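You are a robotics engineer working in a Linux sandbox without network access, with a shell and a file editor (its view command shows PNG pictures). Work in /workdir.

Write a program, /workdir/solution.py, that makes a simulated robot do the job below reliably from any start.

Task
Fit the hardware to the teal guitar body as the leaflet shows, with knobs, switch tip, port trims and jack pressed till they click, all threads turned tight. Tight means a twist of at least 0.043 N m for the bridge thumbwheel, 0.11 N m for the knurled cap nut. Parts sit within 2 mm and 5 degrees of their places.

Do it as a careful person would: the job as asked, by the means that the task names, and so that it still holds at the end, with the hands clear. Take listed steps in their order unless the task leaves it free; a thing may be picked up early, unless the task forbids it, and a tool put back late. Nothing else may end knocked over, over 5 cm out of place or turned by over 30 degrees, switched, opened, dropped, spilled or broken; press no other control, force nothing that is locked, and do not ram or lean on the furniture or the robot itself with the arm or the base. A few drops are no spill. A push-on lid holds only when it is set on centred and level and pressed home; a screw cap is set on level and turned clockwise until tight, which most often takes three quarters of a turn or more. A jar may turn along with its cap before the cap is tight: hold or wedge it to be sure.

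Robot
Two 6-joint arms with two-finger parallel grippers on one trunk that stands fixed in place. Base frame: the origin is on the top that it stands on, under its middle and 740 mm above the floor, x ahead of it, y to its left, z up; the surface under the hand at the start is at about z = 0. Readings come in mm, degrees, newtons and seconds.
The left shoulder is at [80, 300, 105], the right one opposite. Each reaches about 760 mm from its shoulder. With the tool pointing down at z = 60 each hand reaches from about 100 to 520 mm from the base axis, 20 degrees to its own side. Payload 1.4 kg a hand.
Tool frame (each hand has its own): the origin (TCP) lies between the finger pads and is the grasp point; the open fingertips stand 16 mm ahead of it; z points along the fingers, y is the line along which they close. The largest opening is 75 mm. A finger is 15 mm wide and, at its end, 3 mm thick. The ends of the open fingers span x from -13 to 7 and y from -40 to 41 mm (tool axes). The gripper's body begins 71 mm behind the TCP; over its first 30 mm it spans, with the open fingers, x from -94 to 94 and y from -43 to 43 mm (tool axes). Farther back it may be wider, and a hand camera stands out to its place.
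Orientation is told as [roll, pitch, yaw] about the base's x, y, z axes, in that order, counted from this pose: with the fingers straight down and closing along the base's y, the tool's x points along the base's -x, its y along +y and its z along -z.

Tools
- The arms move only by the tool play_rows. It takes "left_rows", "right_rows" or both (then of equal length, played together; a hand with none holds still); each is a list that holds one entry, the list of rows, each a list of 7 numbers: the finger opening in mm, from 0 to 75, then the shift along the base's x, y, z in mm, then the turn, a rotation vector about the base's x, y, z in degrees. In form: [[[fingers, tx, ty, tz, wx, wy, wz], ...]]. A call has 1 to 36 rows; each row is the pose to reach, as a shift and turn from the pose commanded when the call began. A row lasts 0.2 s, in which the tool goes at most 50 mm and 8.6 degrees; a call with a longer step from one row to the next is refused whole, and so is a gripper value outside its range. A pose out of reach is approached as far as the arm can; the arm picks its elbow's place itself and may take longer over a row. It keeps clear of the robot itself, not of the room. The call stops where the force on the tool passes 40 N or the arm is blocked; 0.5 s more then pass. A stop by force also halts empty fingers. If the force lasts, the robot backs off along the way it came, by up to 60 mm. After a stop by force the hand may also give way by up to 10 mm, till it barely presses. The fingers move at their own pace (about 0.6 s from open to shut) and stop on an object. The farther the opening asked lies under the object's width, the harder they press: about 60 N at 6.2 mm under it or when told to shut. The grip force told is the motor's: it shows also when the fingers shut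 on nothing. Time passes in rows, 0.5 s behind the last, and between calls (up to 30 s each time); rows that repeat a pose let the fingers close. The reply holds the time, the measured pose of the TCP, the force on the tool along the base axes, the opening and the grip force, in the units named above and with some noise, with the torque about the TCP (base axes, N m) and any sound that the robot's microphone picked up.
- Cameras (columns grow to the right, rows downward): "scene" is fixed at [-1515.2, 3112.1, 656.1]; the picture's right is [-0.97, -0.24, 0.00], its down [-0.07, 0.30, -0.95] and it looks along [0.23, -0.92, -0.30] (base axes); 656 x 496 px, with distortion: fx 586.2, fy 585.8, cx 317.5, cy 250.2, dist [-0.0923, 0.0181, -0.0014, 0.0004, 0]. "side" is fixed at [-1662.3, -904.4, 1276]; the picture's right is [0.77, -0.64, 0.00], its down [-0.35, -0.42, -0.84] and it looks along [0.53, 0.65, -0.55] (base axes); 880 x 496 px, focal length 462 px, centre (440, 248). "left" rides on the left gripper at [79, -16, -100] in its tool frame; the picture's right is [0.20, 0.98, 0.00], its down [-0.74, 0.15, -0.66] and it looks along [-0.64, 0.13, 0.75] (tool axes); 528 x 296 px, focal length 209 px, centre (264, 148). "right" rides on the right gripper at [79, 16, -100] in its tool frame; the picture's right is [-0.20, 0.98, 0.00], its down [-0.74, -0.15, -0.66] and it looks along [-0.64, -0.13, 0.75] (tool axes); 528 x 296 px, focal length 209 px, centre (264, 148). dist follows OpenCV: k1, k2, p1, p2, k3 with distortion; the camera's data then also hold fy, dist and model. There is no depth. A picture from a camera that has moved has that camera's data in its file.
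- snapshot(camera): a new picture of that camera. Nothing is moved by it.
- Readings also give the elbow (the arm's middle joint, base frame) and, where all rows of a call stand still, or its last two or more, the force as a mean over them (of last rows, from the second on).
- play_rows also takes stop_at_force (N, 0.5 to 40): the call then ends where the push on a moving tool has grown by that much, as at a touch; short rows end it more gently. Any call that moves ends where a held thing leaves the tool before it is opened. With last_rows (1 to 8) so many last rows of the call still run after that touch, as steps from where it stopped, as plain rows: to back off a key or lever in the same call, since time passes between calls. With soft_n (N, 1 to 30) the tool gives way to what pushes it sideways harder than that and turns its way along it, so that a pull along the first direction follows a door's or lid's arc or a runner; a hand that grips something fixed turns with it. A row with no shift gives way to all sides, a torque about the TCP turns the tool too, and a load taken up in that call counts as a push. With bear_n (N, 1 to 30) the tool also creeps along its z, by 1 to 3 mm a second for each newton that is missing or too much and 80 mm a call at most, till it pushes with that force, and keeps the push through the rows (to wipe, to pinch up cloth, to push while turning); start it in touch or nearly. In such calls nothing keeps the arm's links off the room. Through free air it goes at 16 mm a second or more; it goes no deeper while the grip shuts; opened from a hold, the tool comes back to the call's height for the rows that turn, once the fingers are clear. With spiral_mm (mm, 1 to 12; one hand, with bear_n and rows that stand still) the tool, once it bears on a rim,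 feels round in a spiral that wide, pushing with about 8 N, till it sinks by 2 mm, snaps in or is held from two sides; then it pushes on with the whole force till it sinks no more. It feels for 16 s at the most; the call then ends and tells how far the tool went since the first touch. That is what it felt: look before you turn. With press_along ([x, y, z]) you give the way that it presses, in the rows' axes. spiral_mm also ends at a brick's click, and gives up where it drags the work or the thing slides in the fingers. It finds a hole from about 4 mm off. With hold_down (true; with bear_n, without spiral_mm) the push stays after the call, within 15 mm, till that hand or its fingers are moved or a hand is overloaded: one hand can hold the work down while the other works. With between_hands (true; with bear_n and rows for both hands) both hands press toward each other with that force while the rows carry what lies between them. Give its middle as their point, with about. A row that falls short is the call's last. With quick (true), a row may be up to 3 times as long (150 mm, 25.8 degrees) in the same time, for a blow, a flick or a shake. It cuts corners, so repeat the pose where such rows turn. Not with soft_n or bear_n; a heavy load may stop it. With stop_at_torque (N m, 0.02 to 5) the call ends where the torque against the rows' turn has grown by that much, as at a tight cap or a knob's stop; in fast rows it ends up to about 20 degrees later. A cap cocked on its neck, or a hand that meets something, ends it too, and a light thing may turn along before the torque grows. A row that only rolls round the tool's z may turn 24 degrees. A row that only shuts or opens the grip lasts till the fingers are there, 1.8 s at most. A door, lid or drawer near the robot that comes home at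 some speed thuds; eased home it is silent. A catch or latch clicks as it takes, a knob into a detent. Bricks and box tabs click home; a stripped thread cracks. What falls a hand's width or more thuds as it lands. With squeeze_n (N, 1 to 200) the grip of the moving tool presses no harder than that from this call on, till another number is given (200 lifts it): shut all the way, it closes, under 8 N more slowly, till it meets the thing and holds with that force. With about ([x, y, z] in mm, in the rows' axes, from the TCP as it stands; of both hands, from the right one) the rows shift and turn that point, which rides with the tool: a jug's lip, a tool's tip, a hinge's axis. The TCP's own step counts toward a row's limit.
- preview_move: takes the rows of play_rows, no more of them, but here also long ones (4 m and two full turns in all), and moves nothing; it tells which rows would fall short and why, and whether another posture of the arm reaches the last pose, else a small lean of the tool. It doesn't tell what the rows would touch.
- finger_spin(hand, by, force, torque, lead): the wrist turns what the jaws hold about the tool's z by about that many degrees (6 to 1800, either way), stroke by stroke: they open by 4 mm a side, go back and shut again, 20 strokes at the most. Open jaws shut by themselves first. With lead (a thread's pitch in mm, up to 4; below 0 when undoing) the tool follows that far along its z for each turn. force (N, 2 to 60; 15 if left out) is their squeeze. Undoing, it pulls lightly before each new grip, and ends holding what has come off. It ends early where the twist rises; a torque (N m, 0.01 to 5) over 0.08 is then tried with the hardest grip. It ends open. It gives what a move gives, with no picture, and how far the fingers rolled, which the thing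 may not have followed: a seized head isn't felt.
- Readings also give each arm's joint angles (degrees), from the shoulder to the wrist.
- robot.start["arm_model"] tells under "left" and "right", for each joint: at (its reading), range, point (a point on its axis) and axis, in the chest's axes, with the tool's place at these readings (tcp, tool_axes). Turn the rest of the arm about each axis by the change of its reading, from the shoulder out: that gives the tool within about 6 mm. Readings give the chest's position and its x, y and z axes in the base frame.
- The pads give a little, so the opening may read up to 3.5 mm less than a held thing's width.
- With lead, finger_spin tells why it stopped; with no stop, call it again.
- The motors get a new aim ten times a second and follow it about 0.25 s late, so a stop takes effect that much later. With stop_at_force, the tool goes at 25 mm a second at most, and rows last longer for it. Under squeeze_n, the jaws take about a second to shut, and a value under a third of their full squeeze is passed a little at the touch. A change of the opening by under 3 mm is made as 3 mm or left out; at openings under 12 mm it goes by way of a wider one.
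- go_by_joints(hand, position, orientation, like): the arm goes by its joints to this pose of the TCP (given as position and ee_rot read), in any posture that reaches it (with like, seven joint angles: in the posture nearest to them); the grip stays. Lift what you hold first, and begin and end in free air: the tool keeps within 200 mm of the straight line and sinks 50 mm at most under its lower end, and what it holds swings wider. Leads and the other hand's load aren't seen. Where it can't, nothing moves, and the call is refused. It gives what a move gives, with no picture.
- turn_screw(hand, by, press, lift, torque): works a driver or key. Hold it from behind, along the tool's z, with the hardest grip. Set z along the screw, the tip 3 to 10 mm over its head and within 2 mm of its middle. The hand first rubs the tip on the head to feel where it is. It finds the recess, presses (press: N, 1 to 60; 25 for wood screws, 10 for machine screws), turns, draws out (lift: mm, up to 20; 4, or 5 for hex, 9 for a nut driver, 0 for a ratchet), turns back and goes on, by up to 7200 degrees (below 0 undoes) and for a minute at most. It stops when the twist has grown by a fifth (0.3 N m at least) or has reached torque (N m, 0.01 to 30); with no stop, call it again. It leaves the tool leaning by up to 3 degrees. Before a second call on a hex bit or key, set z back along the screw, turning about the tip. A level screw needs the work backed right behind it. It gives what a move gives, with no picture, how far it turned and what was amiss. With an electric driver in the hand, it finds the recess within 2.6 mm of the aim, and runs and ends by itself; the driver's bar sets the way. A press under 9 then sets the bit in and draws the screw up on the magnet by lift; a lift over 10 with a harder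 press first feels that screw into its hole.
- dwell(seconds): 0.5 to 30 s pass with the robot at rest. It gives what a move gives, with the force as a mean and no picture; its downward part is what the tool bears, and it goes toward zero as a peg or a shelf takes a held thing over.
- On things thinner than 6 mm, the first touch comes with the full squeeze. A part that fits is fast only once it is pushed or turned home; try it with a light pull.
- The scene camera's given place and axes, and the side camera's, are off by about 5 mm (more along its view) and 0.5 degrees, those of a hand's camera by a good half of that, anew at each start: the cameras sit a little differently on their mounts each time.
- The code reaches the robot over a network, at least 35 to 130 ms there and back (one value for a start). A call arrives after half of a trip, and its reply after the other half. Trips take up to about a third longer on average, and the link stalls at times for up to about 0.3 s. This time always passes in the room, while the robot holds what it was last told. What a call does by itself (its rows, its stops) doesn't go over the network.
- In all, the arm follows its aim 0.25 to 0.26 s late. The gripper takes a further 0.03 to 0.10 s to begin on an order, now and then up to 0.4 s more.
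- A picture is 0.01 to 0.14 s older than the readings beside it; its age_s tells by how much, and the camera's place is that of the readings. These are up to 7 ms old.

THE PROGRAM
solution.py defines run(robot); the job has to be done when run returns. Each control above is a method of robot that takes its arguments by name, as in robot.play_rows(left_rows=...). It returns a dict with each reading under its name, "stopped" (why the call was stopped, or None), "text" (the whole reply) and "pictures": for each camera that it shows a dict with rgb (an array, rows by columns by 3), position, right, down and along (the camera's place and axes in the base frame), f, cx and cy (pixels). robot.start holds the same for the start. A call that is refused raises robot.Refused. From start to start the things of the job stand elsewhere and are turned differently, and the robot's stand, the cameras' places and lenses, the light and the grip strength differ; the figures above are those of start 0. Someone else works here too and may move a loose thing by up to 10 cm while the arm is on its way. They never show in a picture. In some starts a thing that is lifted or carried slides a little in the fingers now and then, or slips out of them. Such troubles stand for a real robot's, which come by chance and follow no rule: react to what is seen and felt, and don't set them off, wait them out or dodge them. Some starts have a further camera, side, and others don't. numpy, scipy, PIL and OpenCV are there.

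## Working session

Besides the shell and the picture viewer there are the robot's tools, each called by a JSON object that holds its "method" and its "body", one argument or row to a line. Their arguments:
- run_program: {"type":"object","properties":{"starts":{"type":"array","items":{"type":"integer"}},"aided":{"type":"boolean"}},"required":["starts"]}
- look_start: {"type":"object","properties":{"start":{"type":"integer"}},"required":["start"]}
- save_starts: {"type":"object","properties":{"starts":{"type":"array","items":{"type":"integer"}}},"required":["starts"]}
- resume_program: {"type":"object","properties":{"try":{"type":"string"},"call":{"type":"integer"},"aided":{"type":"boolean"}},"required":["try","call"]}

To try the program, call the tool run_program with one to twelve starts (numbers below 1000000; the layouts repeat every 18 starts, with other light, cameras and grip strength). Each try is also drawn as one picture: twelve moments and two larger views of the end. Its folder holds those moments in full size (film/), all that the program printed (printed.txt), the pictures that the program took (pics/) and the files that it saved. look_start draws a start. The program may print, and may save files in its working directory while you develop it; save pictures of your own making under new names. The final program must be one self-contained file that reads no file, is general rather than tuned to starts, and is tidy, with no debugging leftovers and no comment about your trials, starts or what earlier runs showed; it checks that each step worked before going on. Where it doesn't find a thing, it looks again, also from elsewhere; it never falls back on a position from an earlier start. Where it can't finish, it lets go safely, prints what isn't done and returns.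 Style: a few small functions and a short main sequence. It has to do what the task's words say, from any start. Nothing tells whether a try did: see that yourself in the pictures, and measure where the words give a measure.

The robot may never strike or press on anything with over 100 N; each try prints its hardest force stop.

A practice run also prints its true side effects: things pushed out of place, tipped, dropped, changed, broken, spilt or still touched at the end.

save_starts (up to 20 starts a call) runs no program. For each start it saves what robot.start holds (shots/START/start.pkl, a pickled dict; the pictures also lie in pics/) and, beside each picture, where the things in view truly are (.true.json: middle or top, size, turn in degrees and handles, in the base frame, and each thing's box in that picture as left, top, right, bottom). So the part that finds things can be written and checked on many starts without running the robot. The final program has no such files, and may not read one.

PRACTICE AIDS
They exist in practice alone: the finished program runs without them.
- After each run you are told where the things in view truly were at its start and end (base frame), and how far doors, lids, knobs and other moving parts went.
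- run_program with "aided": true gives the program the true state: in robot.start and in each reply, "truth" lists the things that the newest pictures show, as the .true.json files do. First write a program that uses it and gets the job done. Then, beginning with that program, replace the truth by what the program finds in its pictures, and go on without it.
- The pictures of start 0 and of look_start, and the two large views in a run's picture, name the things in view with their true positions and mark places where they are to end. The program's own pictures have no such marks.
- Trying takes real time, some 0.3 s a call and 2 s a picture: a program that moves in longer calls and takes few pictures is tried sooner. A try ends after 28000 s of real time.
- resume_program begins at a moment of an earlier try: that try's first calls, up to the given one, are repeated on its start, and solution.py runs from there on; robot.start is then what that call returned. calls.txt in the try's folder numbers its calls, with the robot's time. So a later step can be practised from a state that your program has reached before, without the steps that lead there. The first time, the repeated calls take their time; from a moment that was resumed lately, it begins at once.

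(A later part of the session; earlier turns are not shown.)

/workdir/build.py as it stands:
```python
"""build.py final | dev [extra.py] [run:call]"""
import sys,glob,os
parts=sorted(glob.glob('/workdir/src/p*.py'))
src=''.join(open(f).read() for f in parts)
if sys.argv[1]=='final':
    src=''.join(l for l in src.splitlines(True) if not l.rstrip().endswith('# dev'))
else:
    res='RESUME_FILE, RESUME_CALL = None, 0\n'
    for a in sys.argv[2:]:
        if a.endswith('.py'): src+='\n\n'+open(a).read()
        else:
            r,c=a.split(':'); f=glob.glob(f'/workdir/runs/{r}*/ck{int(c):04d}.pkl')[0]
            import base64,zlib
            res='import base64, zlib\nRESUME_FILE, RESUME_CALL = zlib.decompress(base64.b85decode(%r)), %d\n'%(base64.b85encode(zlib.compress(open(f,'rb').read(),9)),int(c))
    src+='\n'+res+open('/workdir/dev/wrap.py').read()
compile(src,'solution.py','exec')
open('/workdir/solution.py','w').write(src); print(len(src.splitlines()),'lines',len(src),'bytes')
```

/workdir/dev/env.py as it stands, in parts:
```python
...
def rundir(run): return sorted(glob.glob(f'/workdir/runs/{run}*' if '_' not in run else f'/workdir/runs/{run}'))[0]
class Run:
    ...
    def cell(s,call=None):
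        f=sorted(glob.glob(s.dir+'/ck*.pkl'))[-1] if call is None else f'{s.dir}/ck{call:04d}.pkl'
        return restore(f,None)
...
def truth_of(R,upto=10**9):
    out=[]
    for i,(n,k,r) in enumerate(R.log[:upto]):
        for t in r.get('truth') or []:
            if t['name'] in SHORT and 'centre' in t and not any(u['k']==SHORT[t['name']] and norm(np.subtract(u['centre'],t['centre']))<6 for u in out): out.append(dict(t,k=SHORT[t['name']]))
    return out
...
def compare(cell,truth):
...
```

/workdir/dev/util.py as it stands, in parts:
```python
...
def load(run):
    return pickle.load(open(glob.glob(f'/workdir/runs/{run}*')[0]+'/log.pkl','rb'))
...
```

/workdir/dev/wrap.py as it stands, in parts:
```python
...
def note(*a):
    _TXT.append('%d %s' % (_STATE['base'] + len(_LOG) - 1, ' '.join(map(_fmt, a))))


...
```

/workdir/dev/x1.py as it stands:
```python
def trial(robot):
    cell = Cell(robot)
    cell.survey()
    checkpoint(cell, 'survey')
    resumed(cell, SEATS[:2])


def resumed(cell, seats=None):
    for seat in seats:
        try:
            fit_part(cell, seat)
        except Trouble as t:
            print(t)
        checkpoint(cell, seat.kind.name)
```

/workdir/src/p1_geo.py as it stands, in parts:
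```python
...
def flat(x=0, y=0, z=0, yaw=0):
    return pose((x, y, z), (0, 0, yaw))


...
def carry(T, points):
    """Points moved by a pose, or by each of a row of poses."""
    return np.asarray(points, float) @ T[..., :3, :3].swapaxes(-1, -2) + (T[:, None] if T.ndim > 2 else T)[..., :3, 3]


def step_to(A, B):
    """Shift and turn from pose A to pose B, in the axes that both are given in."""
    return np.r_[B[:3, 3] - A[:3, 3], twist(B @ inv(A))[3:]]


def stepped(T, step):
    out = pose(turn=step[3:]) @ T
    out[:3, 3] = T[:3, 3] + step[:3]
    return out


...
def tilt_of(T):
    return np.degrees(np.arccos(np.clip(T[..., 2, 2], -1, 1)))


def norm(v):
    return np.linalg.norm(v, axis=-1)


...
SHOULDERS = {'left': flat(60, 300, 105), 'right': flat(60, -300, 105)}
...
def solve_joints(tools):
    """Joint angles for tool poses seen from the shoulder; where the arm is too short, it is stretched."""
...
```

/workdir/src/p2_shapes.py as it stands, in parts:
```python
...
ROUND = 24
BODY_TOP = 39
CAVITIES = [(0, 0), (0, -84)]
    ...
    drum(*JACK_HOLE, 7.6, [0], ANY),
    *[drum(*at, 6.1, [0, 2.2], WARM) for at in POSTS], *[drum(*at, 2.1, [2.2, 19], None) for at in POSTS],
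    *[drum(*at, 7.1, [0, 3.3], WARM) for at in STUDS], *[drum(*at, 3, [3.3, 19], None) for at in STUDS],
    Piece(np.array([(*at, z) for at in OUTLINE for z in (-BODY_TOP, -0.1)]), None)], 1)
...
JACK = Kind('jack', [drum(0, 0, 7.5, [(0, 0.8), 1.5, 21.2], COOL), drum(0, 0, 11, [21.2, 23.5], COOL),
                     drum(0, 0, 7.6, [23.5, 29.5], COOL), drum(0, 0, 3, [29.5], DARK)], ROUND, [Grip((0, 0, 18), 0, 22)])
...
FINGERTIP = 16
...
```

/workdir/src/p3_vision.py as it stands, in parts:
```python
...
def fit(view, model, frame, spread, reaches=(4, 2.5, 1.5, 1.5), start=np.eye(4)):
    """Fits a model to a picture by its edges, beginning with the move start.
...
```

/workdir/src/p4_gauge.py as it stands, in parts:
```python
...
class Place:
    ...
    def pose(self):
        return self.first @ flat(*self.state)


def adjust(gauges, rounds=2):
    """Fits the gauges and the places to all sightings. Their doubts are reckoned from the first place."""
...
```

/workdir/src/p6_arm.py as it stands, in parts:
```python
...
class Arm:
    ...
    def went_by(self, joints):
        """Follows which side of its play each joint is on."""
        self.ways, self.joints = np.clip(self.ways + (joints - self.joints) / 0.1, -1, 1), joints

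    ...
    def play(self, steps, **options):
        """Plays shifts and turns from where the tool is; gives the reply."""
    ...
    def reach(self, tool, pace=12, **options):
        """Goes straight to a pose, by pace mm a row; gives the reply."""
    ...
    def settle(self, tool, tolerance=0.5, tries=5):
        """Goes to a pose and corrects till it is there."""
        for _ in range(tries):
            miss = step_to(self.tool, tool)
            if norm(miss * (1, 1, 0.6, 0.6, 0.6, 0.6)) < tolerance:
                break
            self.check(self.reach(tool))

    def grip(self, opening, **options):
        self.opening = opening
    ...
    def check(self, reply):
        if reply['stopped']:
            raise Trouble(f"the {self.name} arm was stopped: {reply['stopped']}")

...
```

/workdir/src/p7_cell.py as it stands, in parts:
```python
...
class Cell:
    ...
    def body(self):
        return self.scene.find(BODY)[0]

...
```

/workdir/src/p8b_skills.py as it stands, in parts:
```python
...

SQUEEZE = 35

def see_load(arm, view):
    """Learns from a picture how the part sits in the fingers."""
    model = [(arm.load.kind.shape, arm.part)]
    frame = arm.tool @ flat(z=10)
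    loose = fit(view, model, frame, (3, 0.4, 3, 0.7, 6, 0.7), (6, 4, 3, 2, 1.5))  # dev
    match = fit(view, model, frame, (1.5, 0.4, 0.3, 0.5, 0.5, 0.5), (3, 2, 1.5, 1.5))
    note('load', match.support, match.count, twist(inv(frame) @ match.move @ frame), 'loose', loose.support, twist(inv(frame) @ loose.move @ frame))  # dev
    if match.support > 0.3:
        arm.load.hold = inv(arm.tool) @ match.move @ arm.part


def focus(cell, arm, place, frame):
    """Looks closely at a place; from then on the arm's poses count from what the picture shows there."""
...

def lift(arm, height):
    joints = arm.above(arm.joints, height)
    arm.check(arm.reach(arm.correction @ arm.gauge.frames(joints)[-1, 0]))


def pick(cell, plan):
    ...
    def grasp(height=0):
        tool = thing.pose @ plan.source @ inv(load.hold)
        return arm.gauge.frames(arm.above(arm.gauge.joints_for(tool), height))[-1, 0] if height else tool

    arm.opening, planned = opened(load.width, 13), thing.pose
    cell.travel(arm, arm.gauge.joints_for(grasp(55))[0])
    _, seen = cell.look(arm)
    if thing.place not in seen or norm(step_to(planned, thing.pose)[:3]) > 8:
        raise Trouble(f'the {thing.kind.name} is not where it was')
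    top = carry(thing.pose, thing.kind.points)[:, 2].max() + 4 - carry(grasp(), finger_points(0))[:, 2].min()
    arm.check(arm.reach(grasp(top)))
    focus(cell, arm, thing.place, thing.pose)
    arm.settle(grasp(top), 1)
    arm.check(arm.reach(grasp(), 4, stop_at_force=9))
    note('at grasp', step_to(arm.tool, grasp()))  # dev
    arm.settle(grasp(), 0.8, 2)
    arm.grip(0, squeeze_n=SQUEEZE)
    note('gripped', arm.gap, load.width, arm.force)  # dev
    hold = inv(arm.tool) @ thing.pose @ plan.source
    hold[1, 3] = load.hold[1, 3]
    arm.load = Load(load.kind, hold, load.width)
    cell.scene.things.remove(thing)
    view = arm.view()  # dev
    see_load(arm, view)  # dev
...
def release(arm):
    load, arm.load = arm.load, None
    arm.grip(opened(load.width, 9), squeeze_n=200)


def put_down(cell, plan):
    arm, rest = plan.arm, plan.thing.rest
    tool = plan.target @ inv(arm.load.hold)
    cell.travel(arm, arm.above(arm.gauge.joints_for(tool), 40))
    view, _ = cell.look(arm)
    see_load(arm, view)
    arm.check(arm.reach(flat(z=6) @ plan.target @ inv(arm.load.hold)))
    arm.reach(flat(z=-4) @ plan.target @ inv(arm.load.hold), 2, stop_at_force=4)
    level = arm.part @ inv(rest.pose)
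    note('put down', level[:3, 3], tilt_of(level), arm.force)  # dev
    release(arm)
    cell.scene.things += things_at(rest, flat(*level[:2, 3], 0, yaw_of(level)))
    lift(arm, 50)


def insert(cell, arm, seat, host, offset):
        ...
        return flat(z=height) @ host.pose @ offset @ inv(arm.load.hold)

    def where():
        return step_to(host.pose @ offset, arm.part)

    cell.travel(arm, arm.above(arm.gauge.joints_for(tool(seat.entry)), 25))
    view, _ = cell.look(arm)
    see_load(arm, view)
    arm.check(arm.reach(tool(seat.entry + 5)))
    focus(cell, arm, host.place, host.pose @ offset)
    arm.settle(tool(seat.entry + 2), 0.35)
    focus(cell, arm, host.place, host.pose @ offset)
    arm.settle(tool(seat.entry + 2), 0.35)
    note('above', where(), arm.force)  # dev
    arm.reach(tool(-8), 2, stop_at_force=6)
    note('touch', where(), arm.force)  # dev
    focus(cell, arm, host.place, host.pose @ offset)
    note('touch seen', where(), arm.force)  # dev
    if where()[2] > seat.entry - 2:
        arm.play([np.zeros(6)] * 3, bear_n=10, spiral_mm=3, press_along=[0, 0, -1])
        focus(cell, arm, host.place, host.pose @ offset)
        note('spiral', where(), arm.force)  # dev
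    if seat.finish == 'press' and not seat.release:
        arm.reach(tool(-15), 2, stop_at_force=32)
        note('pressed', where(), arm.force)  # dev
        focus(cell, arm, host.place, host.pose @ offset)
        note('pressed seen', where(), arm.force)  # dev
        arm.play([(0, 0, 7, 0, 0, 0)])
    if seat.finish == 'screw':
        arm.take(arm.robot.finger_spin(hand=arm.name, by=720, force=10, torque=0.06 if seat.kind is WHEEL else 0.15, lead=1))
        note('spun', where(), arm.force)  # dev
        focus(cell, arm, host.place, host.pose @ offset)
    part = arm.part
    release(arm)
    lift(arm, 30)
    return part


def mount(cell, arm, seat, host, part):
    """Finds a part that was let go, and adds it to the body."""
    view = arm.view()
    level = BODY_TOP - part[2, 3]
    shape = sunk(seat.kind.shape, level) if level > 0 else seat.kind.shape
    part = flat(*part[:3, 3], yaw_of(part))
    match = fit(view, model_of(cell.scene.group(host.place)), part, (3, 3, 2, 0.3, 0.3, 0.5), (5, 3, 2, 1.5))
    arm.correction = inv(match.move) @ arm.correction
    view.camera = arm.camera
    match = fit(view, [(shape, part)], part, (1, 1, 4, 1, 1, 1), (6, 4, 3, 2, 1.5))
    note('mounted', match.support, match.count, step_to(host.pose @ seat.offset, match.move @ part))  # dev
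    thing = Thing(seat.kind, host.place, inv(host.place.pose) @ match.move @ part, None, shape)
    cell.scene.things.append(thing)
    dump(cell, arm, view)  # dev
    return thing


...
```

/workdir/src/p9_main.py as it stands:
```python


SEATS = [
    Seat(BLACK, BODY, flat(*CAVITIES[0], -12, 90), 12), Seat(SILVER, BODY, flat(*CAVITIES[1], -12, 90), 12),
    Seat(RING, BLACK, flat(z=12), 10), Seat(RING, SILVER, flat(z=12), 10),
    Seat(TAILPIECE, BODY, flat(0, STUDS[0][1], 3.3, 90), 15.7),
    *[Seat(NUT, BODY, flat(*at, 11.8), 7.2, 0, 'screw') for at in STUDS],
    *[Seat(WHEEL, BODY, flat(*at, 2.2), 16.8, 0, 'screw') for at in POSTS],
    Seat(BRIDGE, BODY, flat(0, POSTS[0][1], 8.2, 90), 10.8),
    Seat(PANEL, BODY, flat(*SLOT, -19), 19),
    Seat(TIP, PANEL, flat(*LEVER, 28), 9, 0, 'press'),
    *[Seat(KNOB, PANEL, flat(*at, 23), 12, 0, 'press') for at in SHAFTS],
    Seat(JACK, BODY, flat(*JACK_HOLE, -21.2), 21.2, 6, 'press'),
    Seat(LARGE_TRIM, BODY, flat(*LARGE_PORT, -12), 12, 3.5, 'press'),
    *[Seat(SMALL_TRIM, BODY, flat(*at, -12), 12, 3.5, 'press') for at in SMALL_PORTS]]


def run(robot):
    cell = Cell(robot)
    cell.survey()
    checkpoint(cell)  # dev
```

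```bash
cd /workdir/dev; tail -1 ../runs/012_start0/log.txt; cat > t7.py <<'EOF'
from env import *
rec=pickle.load(open(rundir(sys.argv[1])+'/rec.pkl','rb'))
tag=np.array([r['tag'] for r in rec]); seen=np.array([r['seen'][:3,3] for r in rec]); rd=np.array([r['reading'][:3,3] for r in rec]); tool=np.array([r['tool'][:3,3] for r in rec])
J=np.array([r['joints'] for r in rec]); W=np.array([r['ways'] for r in rec]); F=np.array([r['force'] for r in rec])
Js=solve_joints(inv(SHOULDERS['right'])@np.array([r['seen'] for r in rec]))
E=Js-J; E-=E.mean(0)
for m in range(3):
    i=np.where(tag==m)[0]; i=i[i>0]; st=np.array([rec[k]['step'][:3] for k in i])
    print('mode',m,'landing(read)',(rd[i]-rd[i-1]-st).std(0),'landing(seen)',(seen[i]-seen[i-1]-st).std(0),'seen-read',(seen-rd)[i].std(0),'seen-tool',(seen-tool)[i].std(0),'joint err',E[i].std(0)*10, 'mean',E[i].mean(0)*10)
    cmd=np.cumsum(st,0); print('    abs cmd-read',(rd[i]-cmd).std(0),'cmd-seen',(seen[i]-cmd).std(0))
for k in list(range(1,24))+list(range(48,56))+list(range(72,len(rec))):
    print(k,tag[k],'step',None if rec[k]['step'] is None else rec[k]['step'][:3],'dread',rd[k]-rd[k-1],'dseen',seen[k]-seen[k-1],'dJ1 %.2f way %.1f e1 %.3f'%(J[k,0]-J[k-1,0],W[k,0],E[k,0]),'F',F[k])
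EOF
python3 t7.py 012
```

```text
319 END real 176 cpu 5
mode 0 landing(read) [0.62 0.44 0.64] landing(seen) [0.79 0.7  0.73] seen-read [0.4  0.58 0.15] seen-tool [0.3  0.36 0.16] joint err [1.21 0.32 0.48 0.43 0.48 0.42] mean [ 0.33  0.09 -0.05 -0.04 -0.06 -0.03]
    abs cmd-read [0.54 0.46 0.58] cmd-seen [0.74 0.82 0.61]
mode 1 landing(read) [0.72 0.51 0.62] landing(seen) [0.69 0.51 0.73] seen-read [0.26 0.34 0.14] seen-tool [0.21 0.31 0.17] joint err [0.73 0.52 0.71 0.62 0.44 0.41] mean [ 0.4   0.09  0.05 -0.05 -0.01  0.01]
    abs cmd-read [0.47 0.34 0.43] cmd-seen [0.42 0.37 0.49]
mode 2 landing(read) [0.65 0.64 0.56] landing(seen) [0.7  0.53 0.55] seen-read [0.21 0.27 0.13] seen-tool [0.21 0.32 0.15] joint err [0.53 0.42 0.55 0.51 0.41 0.53] mean [-0.83 -0.13 -0.1   0.21  0.06  0.1 ]
    abs cmd-read [0.56 0.46 0.38] cmd-seen [0.61 0.44 0.36]
1 0 step [-0.84  0.33  0.62] dread [-0.5  0.   0.5] dseen [-0.08 -0.5   0.51] dJ1 0.24 way 1.0 e1 -0.133 F [2.2 1.5 0.3]
2 0 step [-0.82  0.99  0.66] dread [0.6 1.9 1.4] dseen [0.25 1.94 1.03] dJ1 0.08 way 1.0 e1 -0.098 F [2.9 1.  0.4]
3 0 step [ 0.15 -1.5  -0.5 ] dread [-0.9 -1.4 -1.1] dseen [-1.02 -0.62 -0.88] dJ1 -0.14 way -0.4 e1 0.030 F [1.4 1.5 0.2]
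4 0 step [ 0.18 -0.96 -0.29] dread [ 0.1 -0.7  0.5] dseen [-0.18 -0.25  0.58] dJ1 -0.10 way -1.0 e1 0.121 F [ 0.5  1.2 -0.2]
5 0 step [ 1.96 -0.39 -0.83] dread [ 2.2 -0.2  0.3] dseen [2.   0.07 0.32] dJ1 -0.20 way -1.0 e1 0.184 F [-2.9 -0.2 -1.4]
6 0 step [-1.33 -0.52 -0.71] dread [-1.  -0.4 -1.5] dseen [-0.84 -1.01 -1.48] dJ1 0.02 way -0.8 e1 0.085 F [1.7 0.6 0.4]
7 0 step [-0.35  0.87  0.77] dread [0. 0. 0.] dseen [-0.02 -0.03 -0.02] dJ1 0.00 way -0.8 e1 0.082 F [1.4 0.8 0.4]
8 0 step [-5.85 -4.    0.01] dread [-6.9 -3.6 -0.6] dseen [-6.9  -3.66 -0.64] dJ1 0.01 way -0.7 e1 0.104 F [2.  0.2 0.7]
9 0 step [4.35 2.7  0.94] dread [4.4 2.7 2.1] dseen [4.91 2.8  2.24] dJ1 0.06 way -0.2 e1 0.032 F [-0.4  0.4  1. ]
10 0 step [ 3.03 -0.02 -0.91] dread [ 2.6  0.2 -0.7] dseen [ 2.31  0.44 -0.84] dJ1 -0.19 way -1.0 e1 0.078 F [-1.7 -0.6 -0.6]
11 0 step [4.14 1.8  0.77] dread [4.9 1.1 0.7] dseen [4.71 1.53 0.72] dJ1 -0.17 way -1.0 e1 0.204 F [-2.3 -1.5  0. ]
12 0 step [-3.93 -1.53 -0.65] dread [-3.9 -2.3 -1.3] dseen [-4.24 -2.44 -1.48] dJ1 -0.12 way -1.0 e1 0.178 F [2.  2.3 0. ]
13 0 step [-0.77  0.4  -0.04] dread [-0.6  0.7 -0.1] dseen [0.   0.08 0.02] dJ1 0.14 way 0.4 e1 0.058 F [-1.  -1.1 -0.8]
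14 0 step [-0.75 -0.94  0.23] dread [-0.8 -0.8 -0.6] dseen [-1.04 -0.6  -0.56] dJ1 -0.06 way -0.2 e1 0.105 F [2.2 1.  1.4]
15 0 step [0.08 1.51 0.54] dread [0.6 2.  1.7] dseen [1.79 1.06 2.1 ] dJ1 0.41 way 1.0 e1 -0.104 F [-4.5 -2.7 -0.8]
16 0 step [-0.13  0.96 -0.27] dread [-0.1  0.5  0.1] dseen [-0.44  0.54 -0.12] dJ1 0.10 way 1.0 e1 -0.094 F [0.2 0.  0.7]
17 0 step [-2.19  1.52 -1.22] dread [-3.   1.4 -1.9] dseen [-3.66  2.09 -2.16] dJ1 0.23 way 1.0 e1 0.089 F [1.3 0.9 0.6]
18 0 step [ 2.17 -1.73  1.34] dread [ 2.4 -1.1  2.1] dseen [ 2.25 -0.23  2.26] dJ1 -0.30 way -1.0 e1 0.194 F [-1.4  0.4 -0.6]
19 0 step [ 0.18 -1.48 -0.71] dread [ 1.4 -1.6 -0.7] dseen [ 1.38 -1.95 -0.78] dJ1 -0.33 way -1.0 e1 0.164 F [-1.8 -0.3 -0.4]
20 0 step [-0.66  1.07 -1.69] dread [-0.7  0.7 -1.5] dseen [-0.22 -0.45 -1.48] dJ1 0.25 way 1.0 e1 -0.083 F [1.8 0.5 1.5]
21 0 step [-1.33  0.53  0.55] dread [-2.2  0.6  0.3] dseen [-2.15  0.35 -0.16] dJ1 0.18 way 1.0 e1 -0.150 F [4.3 1.7 0.8]
22 0 step [ 1.11  0.52 -0.11] dread [0.8 0.9 0.1] dseen [1.12 0.85 0.54] dJ1 -0.00 way 1.0 e1 -0.129 F [-2.6 -1.2 -0.7]
23 0 step [0.98 1.95 0.14] dread [1.5 2.2 0.2] dseen [1.66 2.36 0.16] dJ1 0.24 way 1.0 e1 -0.158 F [-2.1 -1.5  0.1]
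48 2 step [-1.37  0.09  0.11] dread [-0.8 -0.1  0.7] dseen [-0.96 -0.4   0.87] dJ1 0.02 way 1.0 e1 -0.100 F [-1.6 -1.4  0.1]
49 2 step [-0.9   0.65 -0.72] dread [-0.9 -0.2 -1. ] dseen [-0.93  0.15 -1.2 ] dJ1 -0.11 way -0.1 e1 -0.039 F [-1.5 -1.   0.2]
50 2 step [ 1.33 -0.85 -0.99] dread [ 2.2 -0.5 -0.4] dseen [ 2.2  -0.89 -0.11] dJ1 -0.23 way -1.0 e1 -0.074 F [-1.3 -0.6 -0.3]
51 2 step [-2.41  0.3   1.58] dread [-3.3  0.3  1.3] dseen [-3.09  0.5   1.22] dJ1 0.47 way 1.0 e1 -0.103 F [-2.1 -1.5 -1. ]
52 2 step [-0.66  0.84 -1.15] dread [-0.9  1.1 -0.8] dseen [-1.02  0.86 -0.82] dJ1 0.22 way 1.0 e1 -0.140 F [-0.7 -1.3 -0.7]
53 2 step [0.79 1.87 0.12] dread [1.1 2.4 0.2] dseen [1.3  2.51 0.28] dJ1 0.19 way 1.0 e1 -0.098 F [-1.9 -1.9 -0.6]
54 2 step [-0.39 -1.53  0.74] dread [-0.1 -1.7  1.1] dseen [-0.08 -1.46  0.9 ] dJ1 -0.23 way -1.0 e1 -0.066 F [-2.5 -1.  -1. ]
55 2 step [ 0.83  0.48 -0.41] dread [-0.2  0.5 -1.6] dseen [-0.02 -0.1  -1.41] dJ1 0.10 way -0.0 e1 -0.179 F [-3.9 -2.2 -0.8]
72 3 step None dread [1.5 1.3 5.9] dseen [0.95 2.46 5.69] dJ1 0.19 way -1.0 e1 0.140 F [-0.9 -0.5 -0.7]
73 4 step [ 0.  0. -6.] dread [ 0.   0.4 -4.7] dseen [ 0.02 -0.05 -4.59] dJ1 0.06 way -0.4 e1 0.077 F [-0.1  0.2  1.3]
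74 3 step None dread [-0.1  0.2  5. ] dseen [-0.24  0.68  5.09] dJ1 -0.12 way -1.0 e1 0.145 F [-1.7 -1.3 -1.4]
75 5 step [ 0.  0. -6.] dread [ 0.3 -0.2 -2. ] dseen [ 0.05 -0.07 -2.18] dJ1 -0.05 way -1.0 e1 0.189 F [-1.1  0.8  0.9]
76 3 step None dread [-0.1  0.5  1.5] dseen [ 0.38 -0.28  1.16] dJ1 0.21 way 0.5 e1 0.005 F [2.4 1.1 0.4]
77 4 step [ 0.  0. -6.] dread [-1.4 -0.2 -6.1] dseen [-1.01 -0.58 -5.77] dJ1 0.05 way 1.0 e1 -0.071 F [ 2.3 -0.1  0.9]
78 3 step None dread [ 1.3 -0.2  6.1] dseen [0.74 0.6  6.06] dJ1 -0.16 way -0.6 e1 0.100 F [1.  1.4 0.2]
79 5 step [ 0.  0. -6.] dread [-0.8 -0.6 -2.5] dseen [-0.99 -0.54 -2.29] dJ1 -0.03 way -0.9 e1 0.129 F [1.6 1.3 0.6]
80 3 step None dread [0.7 1.  2.6] dseen [1.34 0.46 2.44] dJ1 0.13 way 0.6 e1 -0.010 F [1.2 0.1 0.6]
81 4 step [ 0.  0. -6.] dread [-1.1 -0.6 -4.8] dseen [-1.32 -0.66 -4.84] dJ1 -0.03 way 0.4 e1 0.030 F [2.  0.8 0.1]
82 3 step None dread [0.7 0.7 4.7] dseen [0.9  0.72 4.51] dJ1 0.03 way 0.7 e1 -0.009 F [2.1 1.1 0.7]
83 5 step [ 0.  0. -6.] dread [-0.2 -0.3 -2.2] dseen [-0.58 -0.27 -2.15] dJ1 -0.05 way 0.2 e1 0.040 F [2.5 0.9 0.7]
84 3 step None dread [ 0.6 -0.1  2.3] dseen [ 0.71 -0.22  2.55] dJ1 0.09 way 0.9 e1 -0.014 F [2.4 1.7 1. ]
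85 4 step [ 0.  0. -6.] dread [-0.8  0.  -4.4] dseen [-0.48 -0.22 -4.38] dJ1 0.04 way 1.0 e1 -0.051 F [-1.   0.  -1.2]
86 3 step None dread [0.6 0.6 4.2] dseen [0.76 0.4  4.09] dJ1 0.01 way 1.0 e1 -0.091 F [-0.9 -1.  -1. ]
87 5 step [ 0.  0. -6.] dread [-0.3 -0.2 -1.8] dseen [-0.25 -0.07 -1.24] dJ1 0.03 way 1.0 e1 -0.114 F [-0.5 -0.5  0.3]
88 3 step None dread [0.2 0.1 1.6] dseen [-0.    0.16  0.98] dJ1 0.02 way 1.0 e1 -0.071 F [ 0.1 -0.4 -1. ]
89 4 step [ 0.  0. -6.] dread [ 0.3 -0.3 -4.7] dseen [-0.    0.02 -4.45] dJ1 -0.07 way 0.3 e1 -0.003 F [1.2 0.7 0.5]
90 3 step None dread [0.1 0.1 5.7] dseen [0.16 0.37 5.52] dJ1 -0.18 way 0.0 e1 0.062 F [-1.3 -0.6 -0.4]
91 5 step [ 0.  0. -6.] dread [-0.8 -0.1 -2.1] dseen [-0.74 -0.39 -2.03] dJ1 0.08 way 0.8 e1 -0.016 F [ 1.1 -0.1 -0.7]
92 3 step None dread [ 0.1 -0.1  1.6] dseen [ 0.5  -0.45  1.56] dJ1 0.15 way 1.0 e1 -0.115 F [0.2 0.6 0.9]
93 4 step [ 0.  0. -6.] dread [ 1.   0.4 -4.5] dseen [ 0.76  0.43 -4.42] dJ1 -0.04 way 0.6 e1 -0.088 F [-0.2  0.9  0.9]
94 3 step None dread [-0.4  0.   4.1] dseen [-0.33  0.44  4.17] dJ1 -0.07 way 1.0 e1 -0.010 F [-1.9 -1.2 -0.4]
95 5 step [ 0.  0. -6.] dread [ 0.5  0.  -2. ] dseen [ 0.05  0.04 -1.98] dJ1 -0.03 way 0.7 e1 0.034 F [ 0.4 -0.1  0.7]
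```

```bash
cd /workdir/dev; cat > t8.py <<'EOF'
from env import *
for run in sys.argv[1:]:
    R=Run(run); cell=R.cell(); 
    b=cell.body.place; b.SPREAD=np.array([40,40,3,20]); adjust(cell.scene.gauges,4)
    print(run,'body z %.2f'%b.pose[2,3],'play',[a.gauge.state[3] for a in cell.arms])
    compare(cell,truth_of(R,75))
EOF
python3 t8.py 010_start0 010_start4 010_start9 | cut -c1-250
```

```text
010_start0 body z 38.18 play [array([-0.08, -0.  ,  0.  , -0.  , -0.03, -0.06]), array([-0.04, -0.01, -0.01, -0.  , -0.  ,  0.01])]
   FALSE black pickup [354.07 -88.85]
   FALSE silver pickup [ 352.69 -172.76]
   missing [('black pickup', [153.0, -444.0]), ('silver pickup', [405.0, -410.0])]
   found 20 of 22 shift [-3.71  0.92] scale 0.9985 yaw 0.44 err med 0.7 max 2.9 small port trim
010_start4 body z 37.94 play [array([-0.  , -0.02, -0.02,  0.01, -0.05, -0.04]), array([-0.09, -0.01,  0.  , -0.01,  0.01, -0.01])]
   FALSE black pickup [348.06 209.77]
   FALSE silver pickup [347.05 124.99]
   missing [('black pickup', [126.0, 13.0]), ('silver pickup', [419.0, -82.0])]
   found 20 of 22 shift [2.43 1.48] scale 0.9971 yaw 0.24 err med 0.7 max 16.0 knob
010_start9 body z 37.74 play [array([-0.01, -0.04,  0.01, -0.02, -0.07, -0.06]), array([-0.03, -0.01, -0.  , -0.01,  0.02, -0.03])]
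   FALSE black pickup [345.72 109.65]
   FALSE silver pickup [343.63  26.9 ]
   missing [('black pickup', [186.0, -159.0]), ('silver pickup', [291.0, -142.0])]
   found 20 of 22 shift [4.78 1.5 ] scale 0.9989 yaw 0.23 err med 0.6 max 2.1 jack
```

```bash
cd /workdir && python3 - <<'EOF'
s=open('src/p2_shapes.py').read()
s=s.replace("BODY_TOP = 39","BODY_TOP = 38").replace("[2.2, 19], None","[2.2, 20], None").replace("[3.3, 19], None","[3.3, 20], None")
open('src/p2_shapes.py','w').write(s)
s=open('src/p6_arm.py').read()
s=s.replace("(joints - self.joints) / 0.1,","(joints - self.joints) / 0.12,").replace("- self.joints) / 0.1, -1","- self.joints) / 0.12, -1")
s=s.replace('''        for _ in range(tries):
            miss = step_to(self.tool, tool)
            if norm(miss * (1, 1, 0.6, 0.6, 0.6, 0.6)) < tolerance:
                break
            self.check(self.reach(tool))
''','''        for _ in range(tries):
            miss = step_to(self.tool, tool)
            size = norm(miss * (1, 1, 0.6, 0.8, 0.8, 0.8))
            if size < tolerance:
                break
            self.check(self.reach(stepped(self.tool, miss * (1 if size > 2 else 0.7))))
''')
open('src/p6_arm.py','w').write(s)
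s=open('src/p8b_skills.py').read()
s=s.replace("SQUEEZE = 35","SQUEEZE = 60\nDOWNWARD = [0, 0, -1]")
s=s.replace('''    loose = fit(view, model, frame, (3, 0.4, 3, 0.7, 6, 0.7), (6, 4, 3, 2, 1.5))  # dev
''','''    loose = fit(view, model, frame, (3, 0.4, 3, 0.7, 6, 0.7), (6, 4, 3, 2, 1.5))
''').replace('''    if match.support > 0.3:
        arm.load.hold''','''    match = loose if loose.support > match.support + 0.08 else match
    if match.support > 0.3:
        arm.load.hold''')
s=s.replace("arm.check(arm.reach(grasp(), 4, stop_at_force=9))","arm.check(arm.reach(grasp(), 4, stop_at_force=22))").replace("arm.settle(grasp(), 0.8, 2)","arm.settle(grasp(), 1, 2)").replace("    arm.settle(grasp(top), 1)\n","    arm.settle(grasp(top), 1.5)\n")
s=s.replace('''    arm.check(arm.reach(flat(z=6) @ plan.target @ inv(arm.load.hold)))
    arm.reach(flat(z=-4) @ plan.target @ inv(arm.load.hold), 2, stop_at_force=4)
''','''    arm.check(arm.reach(flat(z=3) @ plan.target @ inv(arm.load.hold)))
    bear(arm, 2, 10)
''')
s=s.replace('''def lift(arm''','''def bear(arm, force, rows, **options):
    return arm.play([np.zeros(6)] * rows, bear_n=force, press_along=DOWNWARD, **options)


def circle(arm, first, last):
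    """Bears down lightly while going once round, from one radius to another."""
    angles = np.linspace(0, 2 * np.pi, 11)
    points = np.linspace(first, last, 11)[:, None] * np.c_[np.cos(angles), np.sin(angles)]
    arm.play([(*point, 0, 0, 0, 0) for point in points[1:] - points[0]], bear_n=2.5, press_along=DOWNWARD)


def lift(arm''')
i=s.index("    arm.check(arm.reach(tool(seat.entry + 5)))"); j=s.index("    if seat.finish == 'press' and")
s=s[:i]+'''    arm.check(arm.reach(tool(seat.entry + 4)))
    for attempt in range(3):
        focus(cell, arm, host.place, host.pose @ offset)
        arm.settle(tool(seat.entry + 1.5), 0.6, 3)
        note('above', where(), arm.force)  # dev
        for radii in ((0, 0.5), (0.5, 1), (1, 1.5), (1.5, 2), (2, 2.5)):
            circle(arm, *radii)
            note('circle', radii, where(), arm.force)  # dev
            if where()[2] < seat.entry - 1.8:
                break
        for _ in range(4):
            before = where()[2]
            bear(arm, 4, 8, soft_n=2)
            note('bear', where(), arm.force)  # dev
            if where()[2] > before - 0.7:
                break
        focus(cell, arm, host.place, host.pose @ offset)
        note('seen', where(), arm.force)  # dev
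        if where()[2] < seat.entry - 1.8 and norm(where()[3:5]) < 4:
            break
        arm.check(arm.reach(tool(seat.entry + 6)))
'''+s[j:]
s=s.replace('''        arm.reach(tool(-15), 2, stop_at_force=32)
''','''        bear(arm, 15, 5)
        note('pressed', where(), arm.force)  # dev
        bear(arm, 28, 5)
''')
s=s.replace("match = fit(view, [(shape, part)], part, (1, 1, 4, 1, 1, 1), (6, 4, 3, 2, 1.5))","match = fit(view, [(shape, part)], part, (1, 1, 0.7, 1, 1, 1), (4, 3, 2, 1.5))")
s=s.replace("step_to(host.pose @ seat.offset, match.move @ part))  # dev","step_to(host.pose @ seat.offset, match.move @ part), (inv(cell.body.pose) @ match.move @ part)[:3, 3])  # dev")
s=s.replace('''    part = arm.part
    release(arm)
    lift(arm, 30)
    return part
''','''    part = arm.part
    release(arm)
    lift(arm, 30)
    if seat.finish == 'press' and seat.release:
        top = (host.pose @ offset)[:3, 3] + (0, 0, seat.kind.height + seat.release + 3)
        arm.opening = max(2 * seat.kind.radius - 10, 0) * (seat.kind is not JACK)
        tool = pose(top - carry(arm.tool, (np.clip((180 - tilt_of(arm.tool)) / 3, 0, 6) * np.sign(-arm.tool[2, 0]), 0, FINGERTIP))) @ arm.tool
        arm.check(arm.reach(tool))
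        arm.settle(tool, 0.8, 2)
        for force in (5, 15, 28):
            bear(arm, force, 8)
            note('pressed', (inv(cell.body.pose) @ arm.tool @ flat(z=FINGERTIP))[:3, 3], arm.force)  # dev
        lift(arm, 40)
        part = host.pose @ offset
    return part
''')
open('src/p8b_skills.py','w').write(s)
s=open('src/p9_main.py').read()
s=s.replace("-12, 90), 12)","-10, 90), 10)").replace("flat(z=12), 10)","flat(z=10), 12.3)").replace("3.3, 90), 15.7","3.3, 90), 16.7").replace("11.8), 7.2","11.8), 8.2").replace("2.2), 16.8","2.2), 17.8").replace("8.2, 90), 10.8","8.2, 90), 11.8")
open('src/p9_main.py','w').write(s)
EOF
sed -i 's/SEATS\[:2\]/SEATS/' dev/x1.py; python3 build.py dev dev/x1.py
```

```text
1681 lines 78985 bytes
```

{"method": "run_program", "body": {
  "starts": [0,9,3],
  "aided": true
}}

```text
start 0: the program ran to its end; ended at 209 s after 108 calls; force stops 0; side effects: none; picture: runs/013_start0/film.png
truly, at the start (base frame, mm): open black pickup middle [153.0, -444.0, 12.0], turned 109.0 degrees; covered silver pickup middle [405.0, -410.0, 12.0], turned 73.0 degrees; pickup ring middle [280.0, -615.0, 4.0], turned 174.0 degrees; pickup ring middle [548.0, -402.0, 4.0], turned -38.0 degrees; silver tailpiece middle [409.0, 131.0, 6.0], turned -75.0 degrees; control panel middle [301.0, 213.0, 18.0], turned 19.0 degrees; black knob middle [402.0, 300.0, 9.0], turned -96.0 degrees; knurled cap nut middle [326.0, -493.0, 27.0], turned -88.0 degrees; knurled cap nut middle [366.0, -492.0, 27.0], turned -88.0 degrees; amber switch tip middle [406.0, -491.0, 29.0], turned -88.0 degrees; large port trim middle [432.0, 372.0, 8.0], turned 90.0 degrees; peg board middle [346.0, -493.0, 13.0], turned -88.0 degrees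; teal guitar body middle [358.0, -99.0, 29.0], turned -90.0 degrees; hardware leaflet middle [644.0, -100.0, 133.0], turned -90.0 degrees; lid middle [615.0, -650.0, 88.0], turned -90.0 degrees; biscuit tin middle [615.0, -650.0, 43.0], turned -90.0 degrees
truly, at the end (base frame, mm): open black pickup middle [130.0, -490.0, 12.0], turned 111.0 degrees; covered silver pickup middle [405.0, -410.0, 12.0], turned 73.0 degrees; pickup ring middle [280.0, -615.0, 4.0], turned 174.0 degrees; pickup ring middle [548.0, -402.0, 4.0], turned -38.0 degrees; silver tailpiece middle [409.0, 131.0, 6.0], turned -75.0 degrees; control panel middle [301.0, 213.0, 18.0], turned 19.0 degrees; large port trim middle [432.0, 372.0, 8.0], turned 90.0 degrees; peg board middle [346.0, -493.0, 13.0], turned -88.0 degrees; teal guitar body middle [358.0, -99.0, 29.0], turned -90.0 degrees
no black pickup was found
no silver pickup was found
Traceback (most recent call last):
  File "solution.py", line 1675, in run
    (globals().get('trial') or _run)(robot)
    ~~~~~~~~~~~~~~~~~~~~~~~~~~~~~~~~^^^^^^^
  File "solution.py", line 1568, in trial
    resumed(cell, SEATS)
    ~~~~~~~^^^^^^^^^^^^^
  File "solution.py", line 1574, in resumed
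    fit_part(cell, seat)
    ~~~~~~~~^^^^^^^^^^^^
  File "solution.py", line 1522, in fit_part
    host = cell.scene.find(seat.host)[0]
           ~~~~~~~~~~~~~~~~~~~~~~~~~~^^^
IndexError: list index out of range

start 9: the program ran to its end; ended at 242 s after 131 calls; force stops 0; side effects: none; picture: runs/013_start9/film.png
truly, at the start (base frame, mm): open black pickup middle [186.0, -159.0, 12.0], turned -8.0 degrees; covered silver pickup middle [291.0, -142.0, 12.0], turned -152.0 degrees; pickup ring middle [366.0, -254.0, 4.0], turned -89.0 degrees; pickup ring middle [528.0, -178.0, 4.0], turned 169.0 degrees; gold bridge middle [233.0, 401.0, 6.0], turned 2.0 degrees; silver tailpiece middle [323.0, 521.0, 6.0], turned 75.0 degrees; control panel middle [358.0, 415.0, 18.0], turned 155.0 degrees; black knob middle [229.0, 498.0, 9.0], turned 29.0 degrees; black knob middle [486.0, 431.0, 9.0], turned 122.0 degrees; black knob middle [283.0, 311.0, 9.0], turned -151.0 degrees; amber switch tip middle [336.0, -325.0, 29.0], turned -82.0 degrees; jack socket middle [452.0, -267.0, 10.0], turned -37.0 degrees; small port trim middle [501.0, 348.0, 8.0], turned -44.0 degrees; large port trim middle [586.0, 443.0, 8.0], turned -40.0 degrees; small port trim middle [608.0, 531.0, 8.0], turned 173.0 degrees; peg board middle [277.0, -333.0, 13.0], turned -82.0 degrees
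truly, at the end (base frame, mm): open black pickup middle [352.0, 112.0, 40.0], turned 90.0 degrees; covered silver pickup middle [291.0, -142.0, 12.0], turned -152.0 degrees; pickup ring middle [353.0, 113.0, 42.0], turned -90.0 degrees; pickup ring middle [528.0, -178.0, 4.0], turned 169.0 degrees; gold bridge middle [233.0, 401.0, 6.0], turned 2.0 degrees; silver tailpiece middle [323.0, 521.0, 6.0], turned 75.0 degrees; control panel middle [358.0, 415.0, 18.0], turned 155.0 degrees; black knob middle [486.0, 431.0, 9.0], turned 122.0 degrees; jack socket middle [452.0, -267.0, 10.0], turned -37.0 degrees; small port trim middle [501.0, 348.0, 8.0], turned -44.0 degrees; large port trim middle [586.0, 443.0, 8.0], turned -40.0 degrees; small port trim middle [608.0, 531.0, 8.0], turned 173.0 degrees; teal guitar body middle [358.0, 101.0, 29.0], turned -90.0 degrees; hardware leaflet middle [644.0, 100.0, 133.0], turned -90.0 degrees
no silver pickup was found
Traceback (most recent call last):
  File "solution.py", line 1675, in run
    (globals().get('trial') or _run)(robot)
    ~~~~~~~~~~~~~~~~~~~~~~~~~~~~~~~~^^^^^^^
  File "solution.py", line 1568, in trial
    resumed(cell, SEATS)
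    ~~~~~~~^^^^^^^^^^^^^
  File "solution.py", line 1574, in resumed
    fit_part(cell, seat)
    ~~~~~~~~^^^^^^^^^^^^
  File "solution.py", line 1522, in fit_part
    host = cell.scene.find(seat.host)[0]
           ~~~~~~~~~~~~~~~~~~~~~~~~~~^^^
IndexError: list index out of range

start 3: the program ran to its end; ended at 1376 s after 764 calls; force stops 0; side effects: none; picture: runs/013_start3/film.png
truly, at the start (base frame, mm): open black pickup middle [160.0, -724.0, 12.0], turned 75.0 degrees; covered silver pickup middle [392.0, -541.0, 12.0], turned -177.0 degrees; pickup ring middle [196.0, -561.0, 4.0], turned -118.0 degrees; pickup ring middle [559.0, -597.0, 4.0], turned -76.0 degrees; gold bridge middle [291.0, -92.0, 6.0], turned 90.0 degrees; silver tailpiece middle [133.0, 73.0, 6.0], turned 129.0 degrees; control panel middle [363.0, -23.0, 18.0], turned 5.0 degrees; black knob middle [285.0, 168.0, 9.0], turned 126.0 degrees; black knob middle [415.0, 193.0, 9.0], turned 16.0 degrees; black knob middle [112.0, -19.0, 9.0], turned -145.0 degrees; black knob middle [483.0, 6.0, 9.0], turned 170.0 degrees; bridge thumbwheel middle [265.0, -705.0, 23.0], turned -90.0 degrees; knurled cap nut middle [345.0, -705.0, 27.0], turned -90.0 degrees; bridge thumbwheel middle [305.0, -705.0, 23.0], turned -90.0 degrees; knurled cap nut middle [385.0, -705.0, 27.0], turned -90.0 degrees; jack socket middle [222.0, -655.0, 10.0], turned -70.0 degrees
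truly, at the end (base frame, mm): open black pickup middle [357.0, -273.0, 40.0], turned 87.0 degrees; covered silver pickup middle [353.0, -357.0, 40.0], turned -92.0 degrees; pickup ring middle [255.0, -573.0, 4.0], turned -124.0 degrees; pickup ring middle [357.0, -274.0, 42.0], turned -94.0 degrees; gold bridge middle [360.0, -245.0, 44.0], turned -94.0 degrees; silver tailpiece middle [362.0, -173.0, 47.0], turned 87.0 degrees; control panel middle [265.0, -220.0, 39.0], turned -93.0 degrees; black knob middle [252.0, -180.0, 49.0], turned -97.0 degrees; black knob middle [262.0, -266.0, 50.0], turned 34.0 degrees; black knob middle [235.0, -166.0, 47.0], turned 24.0 degrees; black knob middle [252.0, -229.0, 49.0], turned 6.0 degrees; bridge thumbwheel middle [396.0, -230.0, 46.0], turned -101.0 degrees; knurled cap nut middle [404.0, -175.0, 62.0], turned -98.0 degrees; bridge thumbwheel middle [294.0, -231.0, 41.0], turned 75.0 degrees; knurled cap nut middle [320.0, -171.0, 61.0], turned 106.0 degrees; amber switch tip middle [261.0, -283.0, 57.0], turned 86.0 degrees
no pickup ring was found
```

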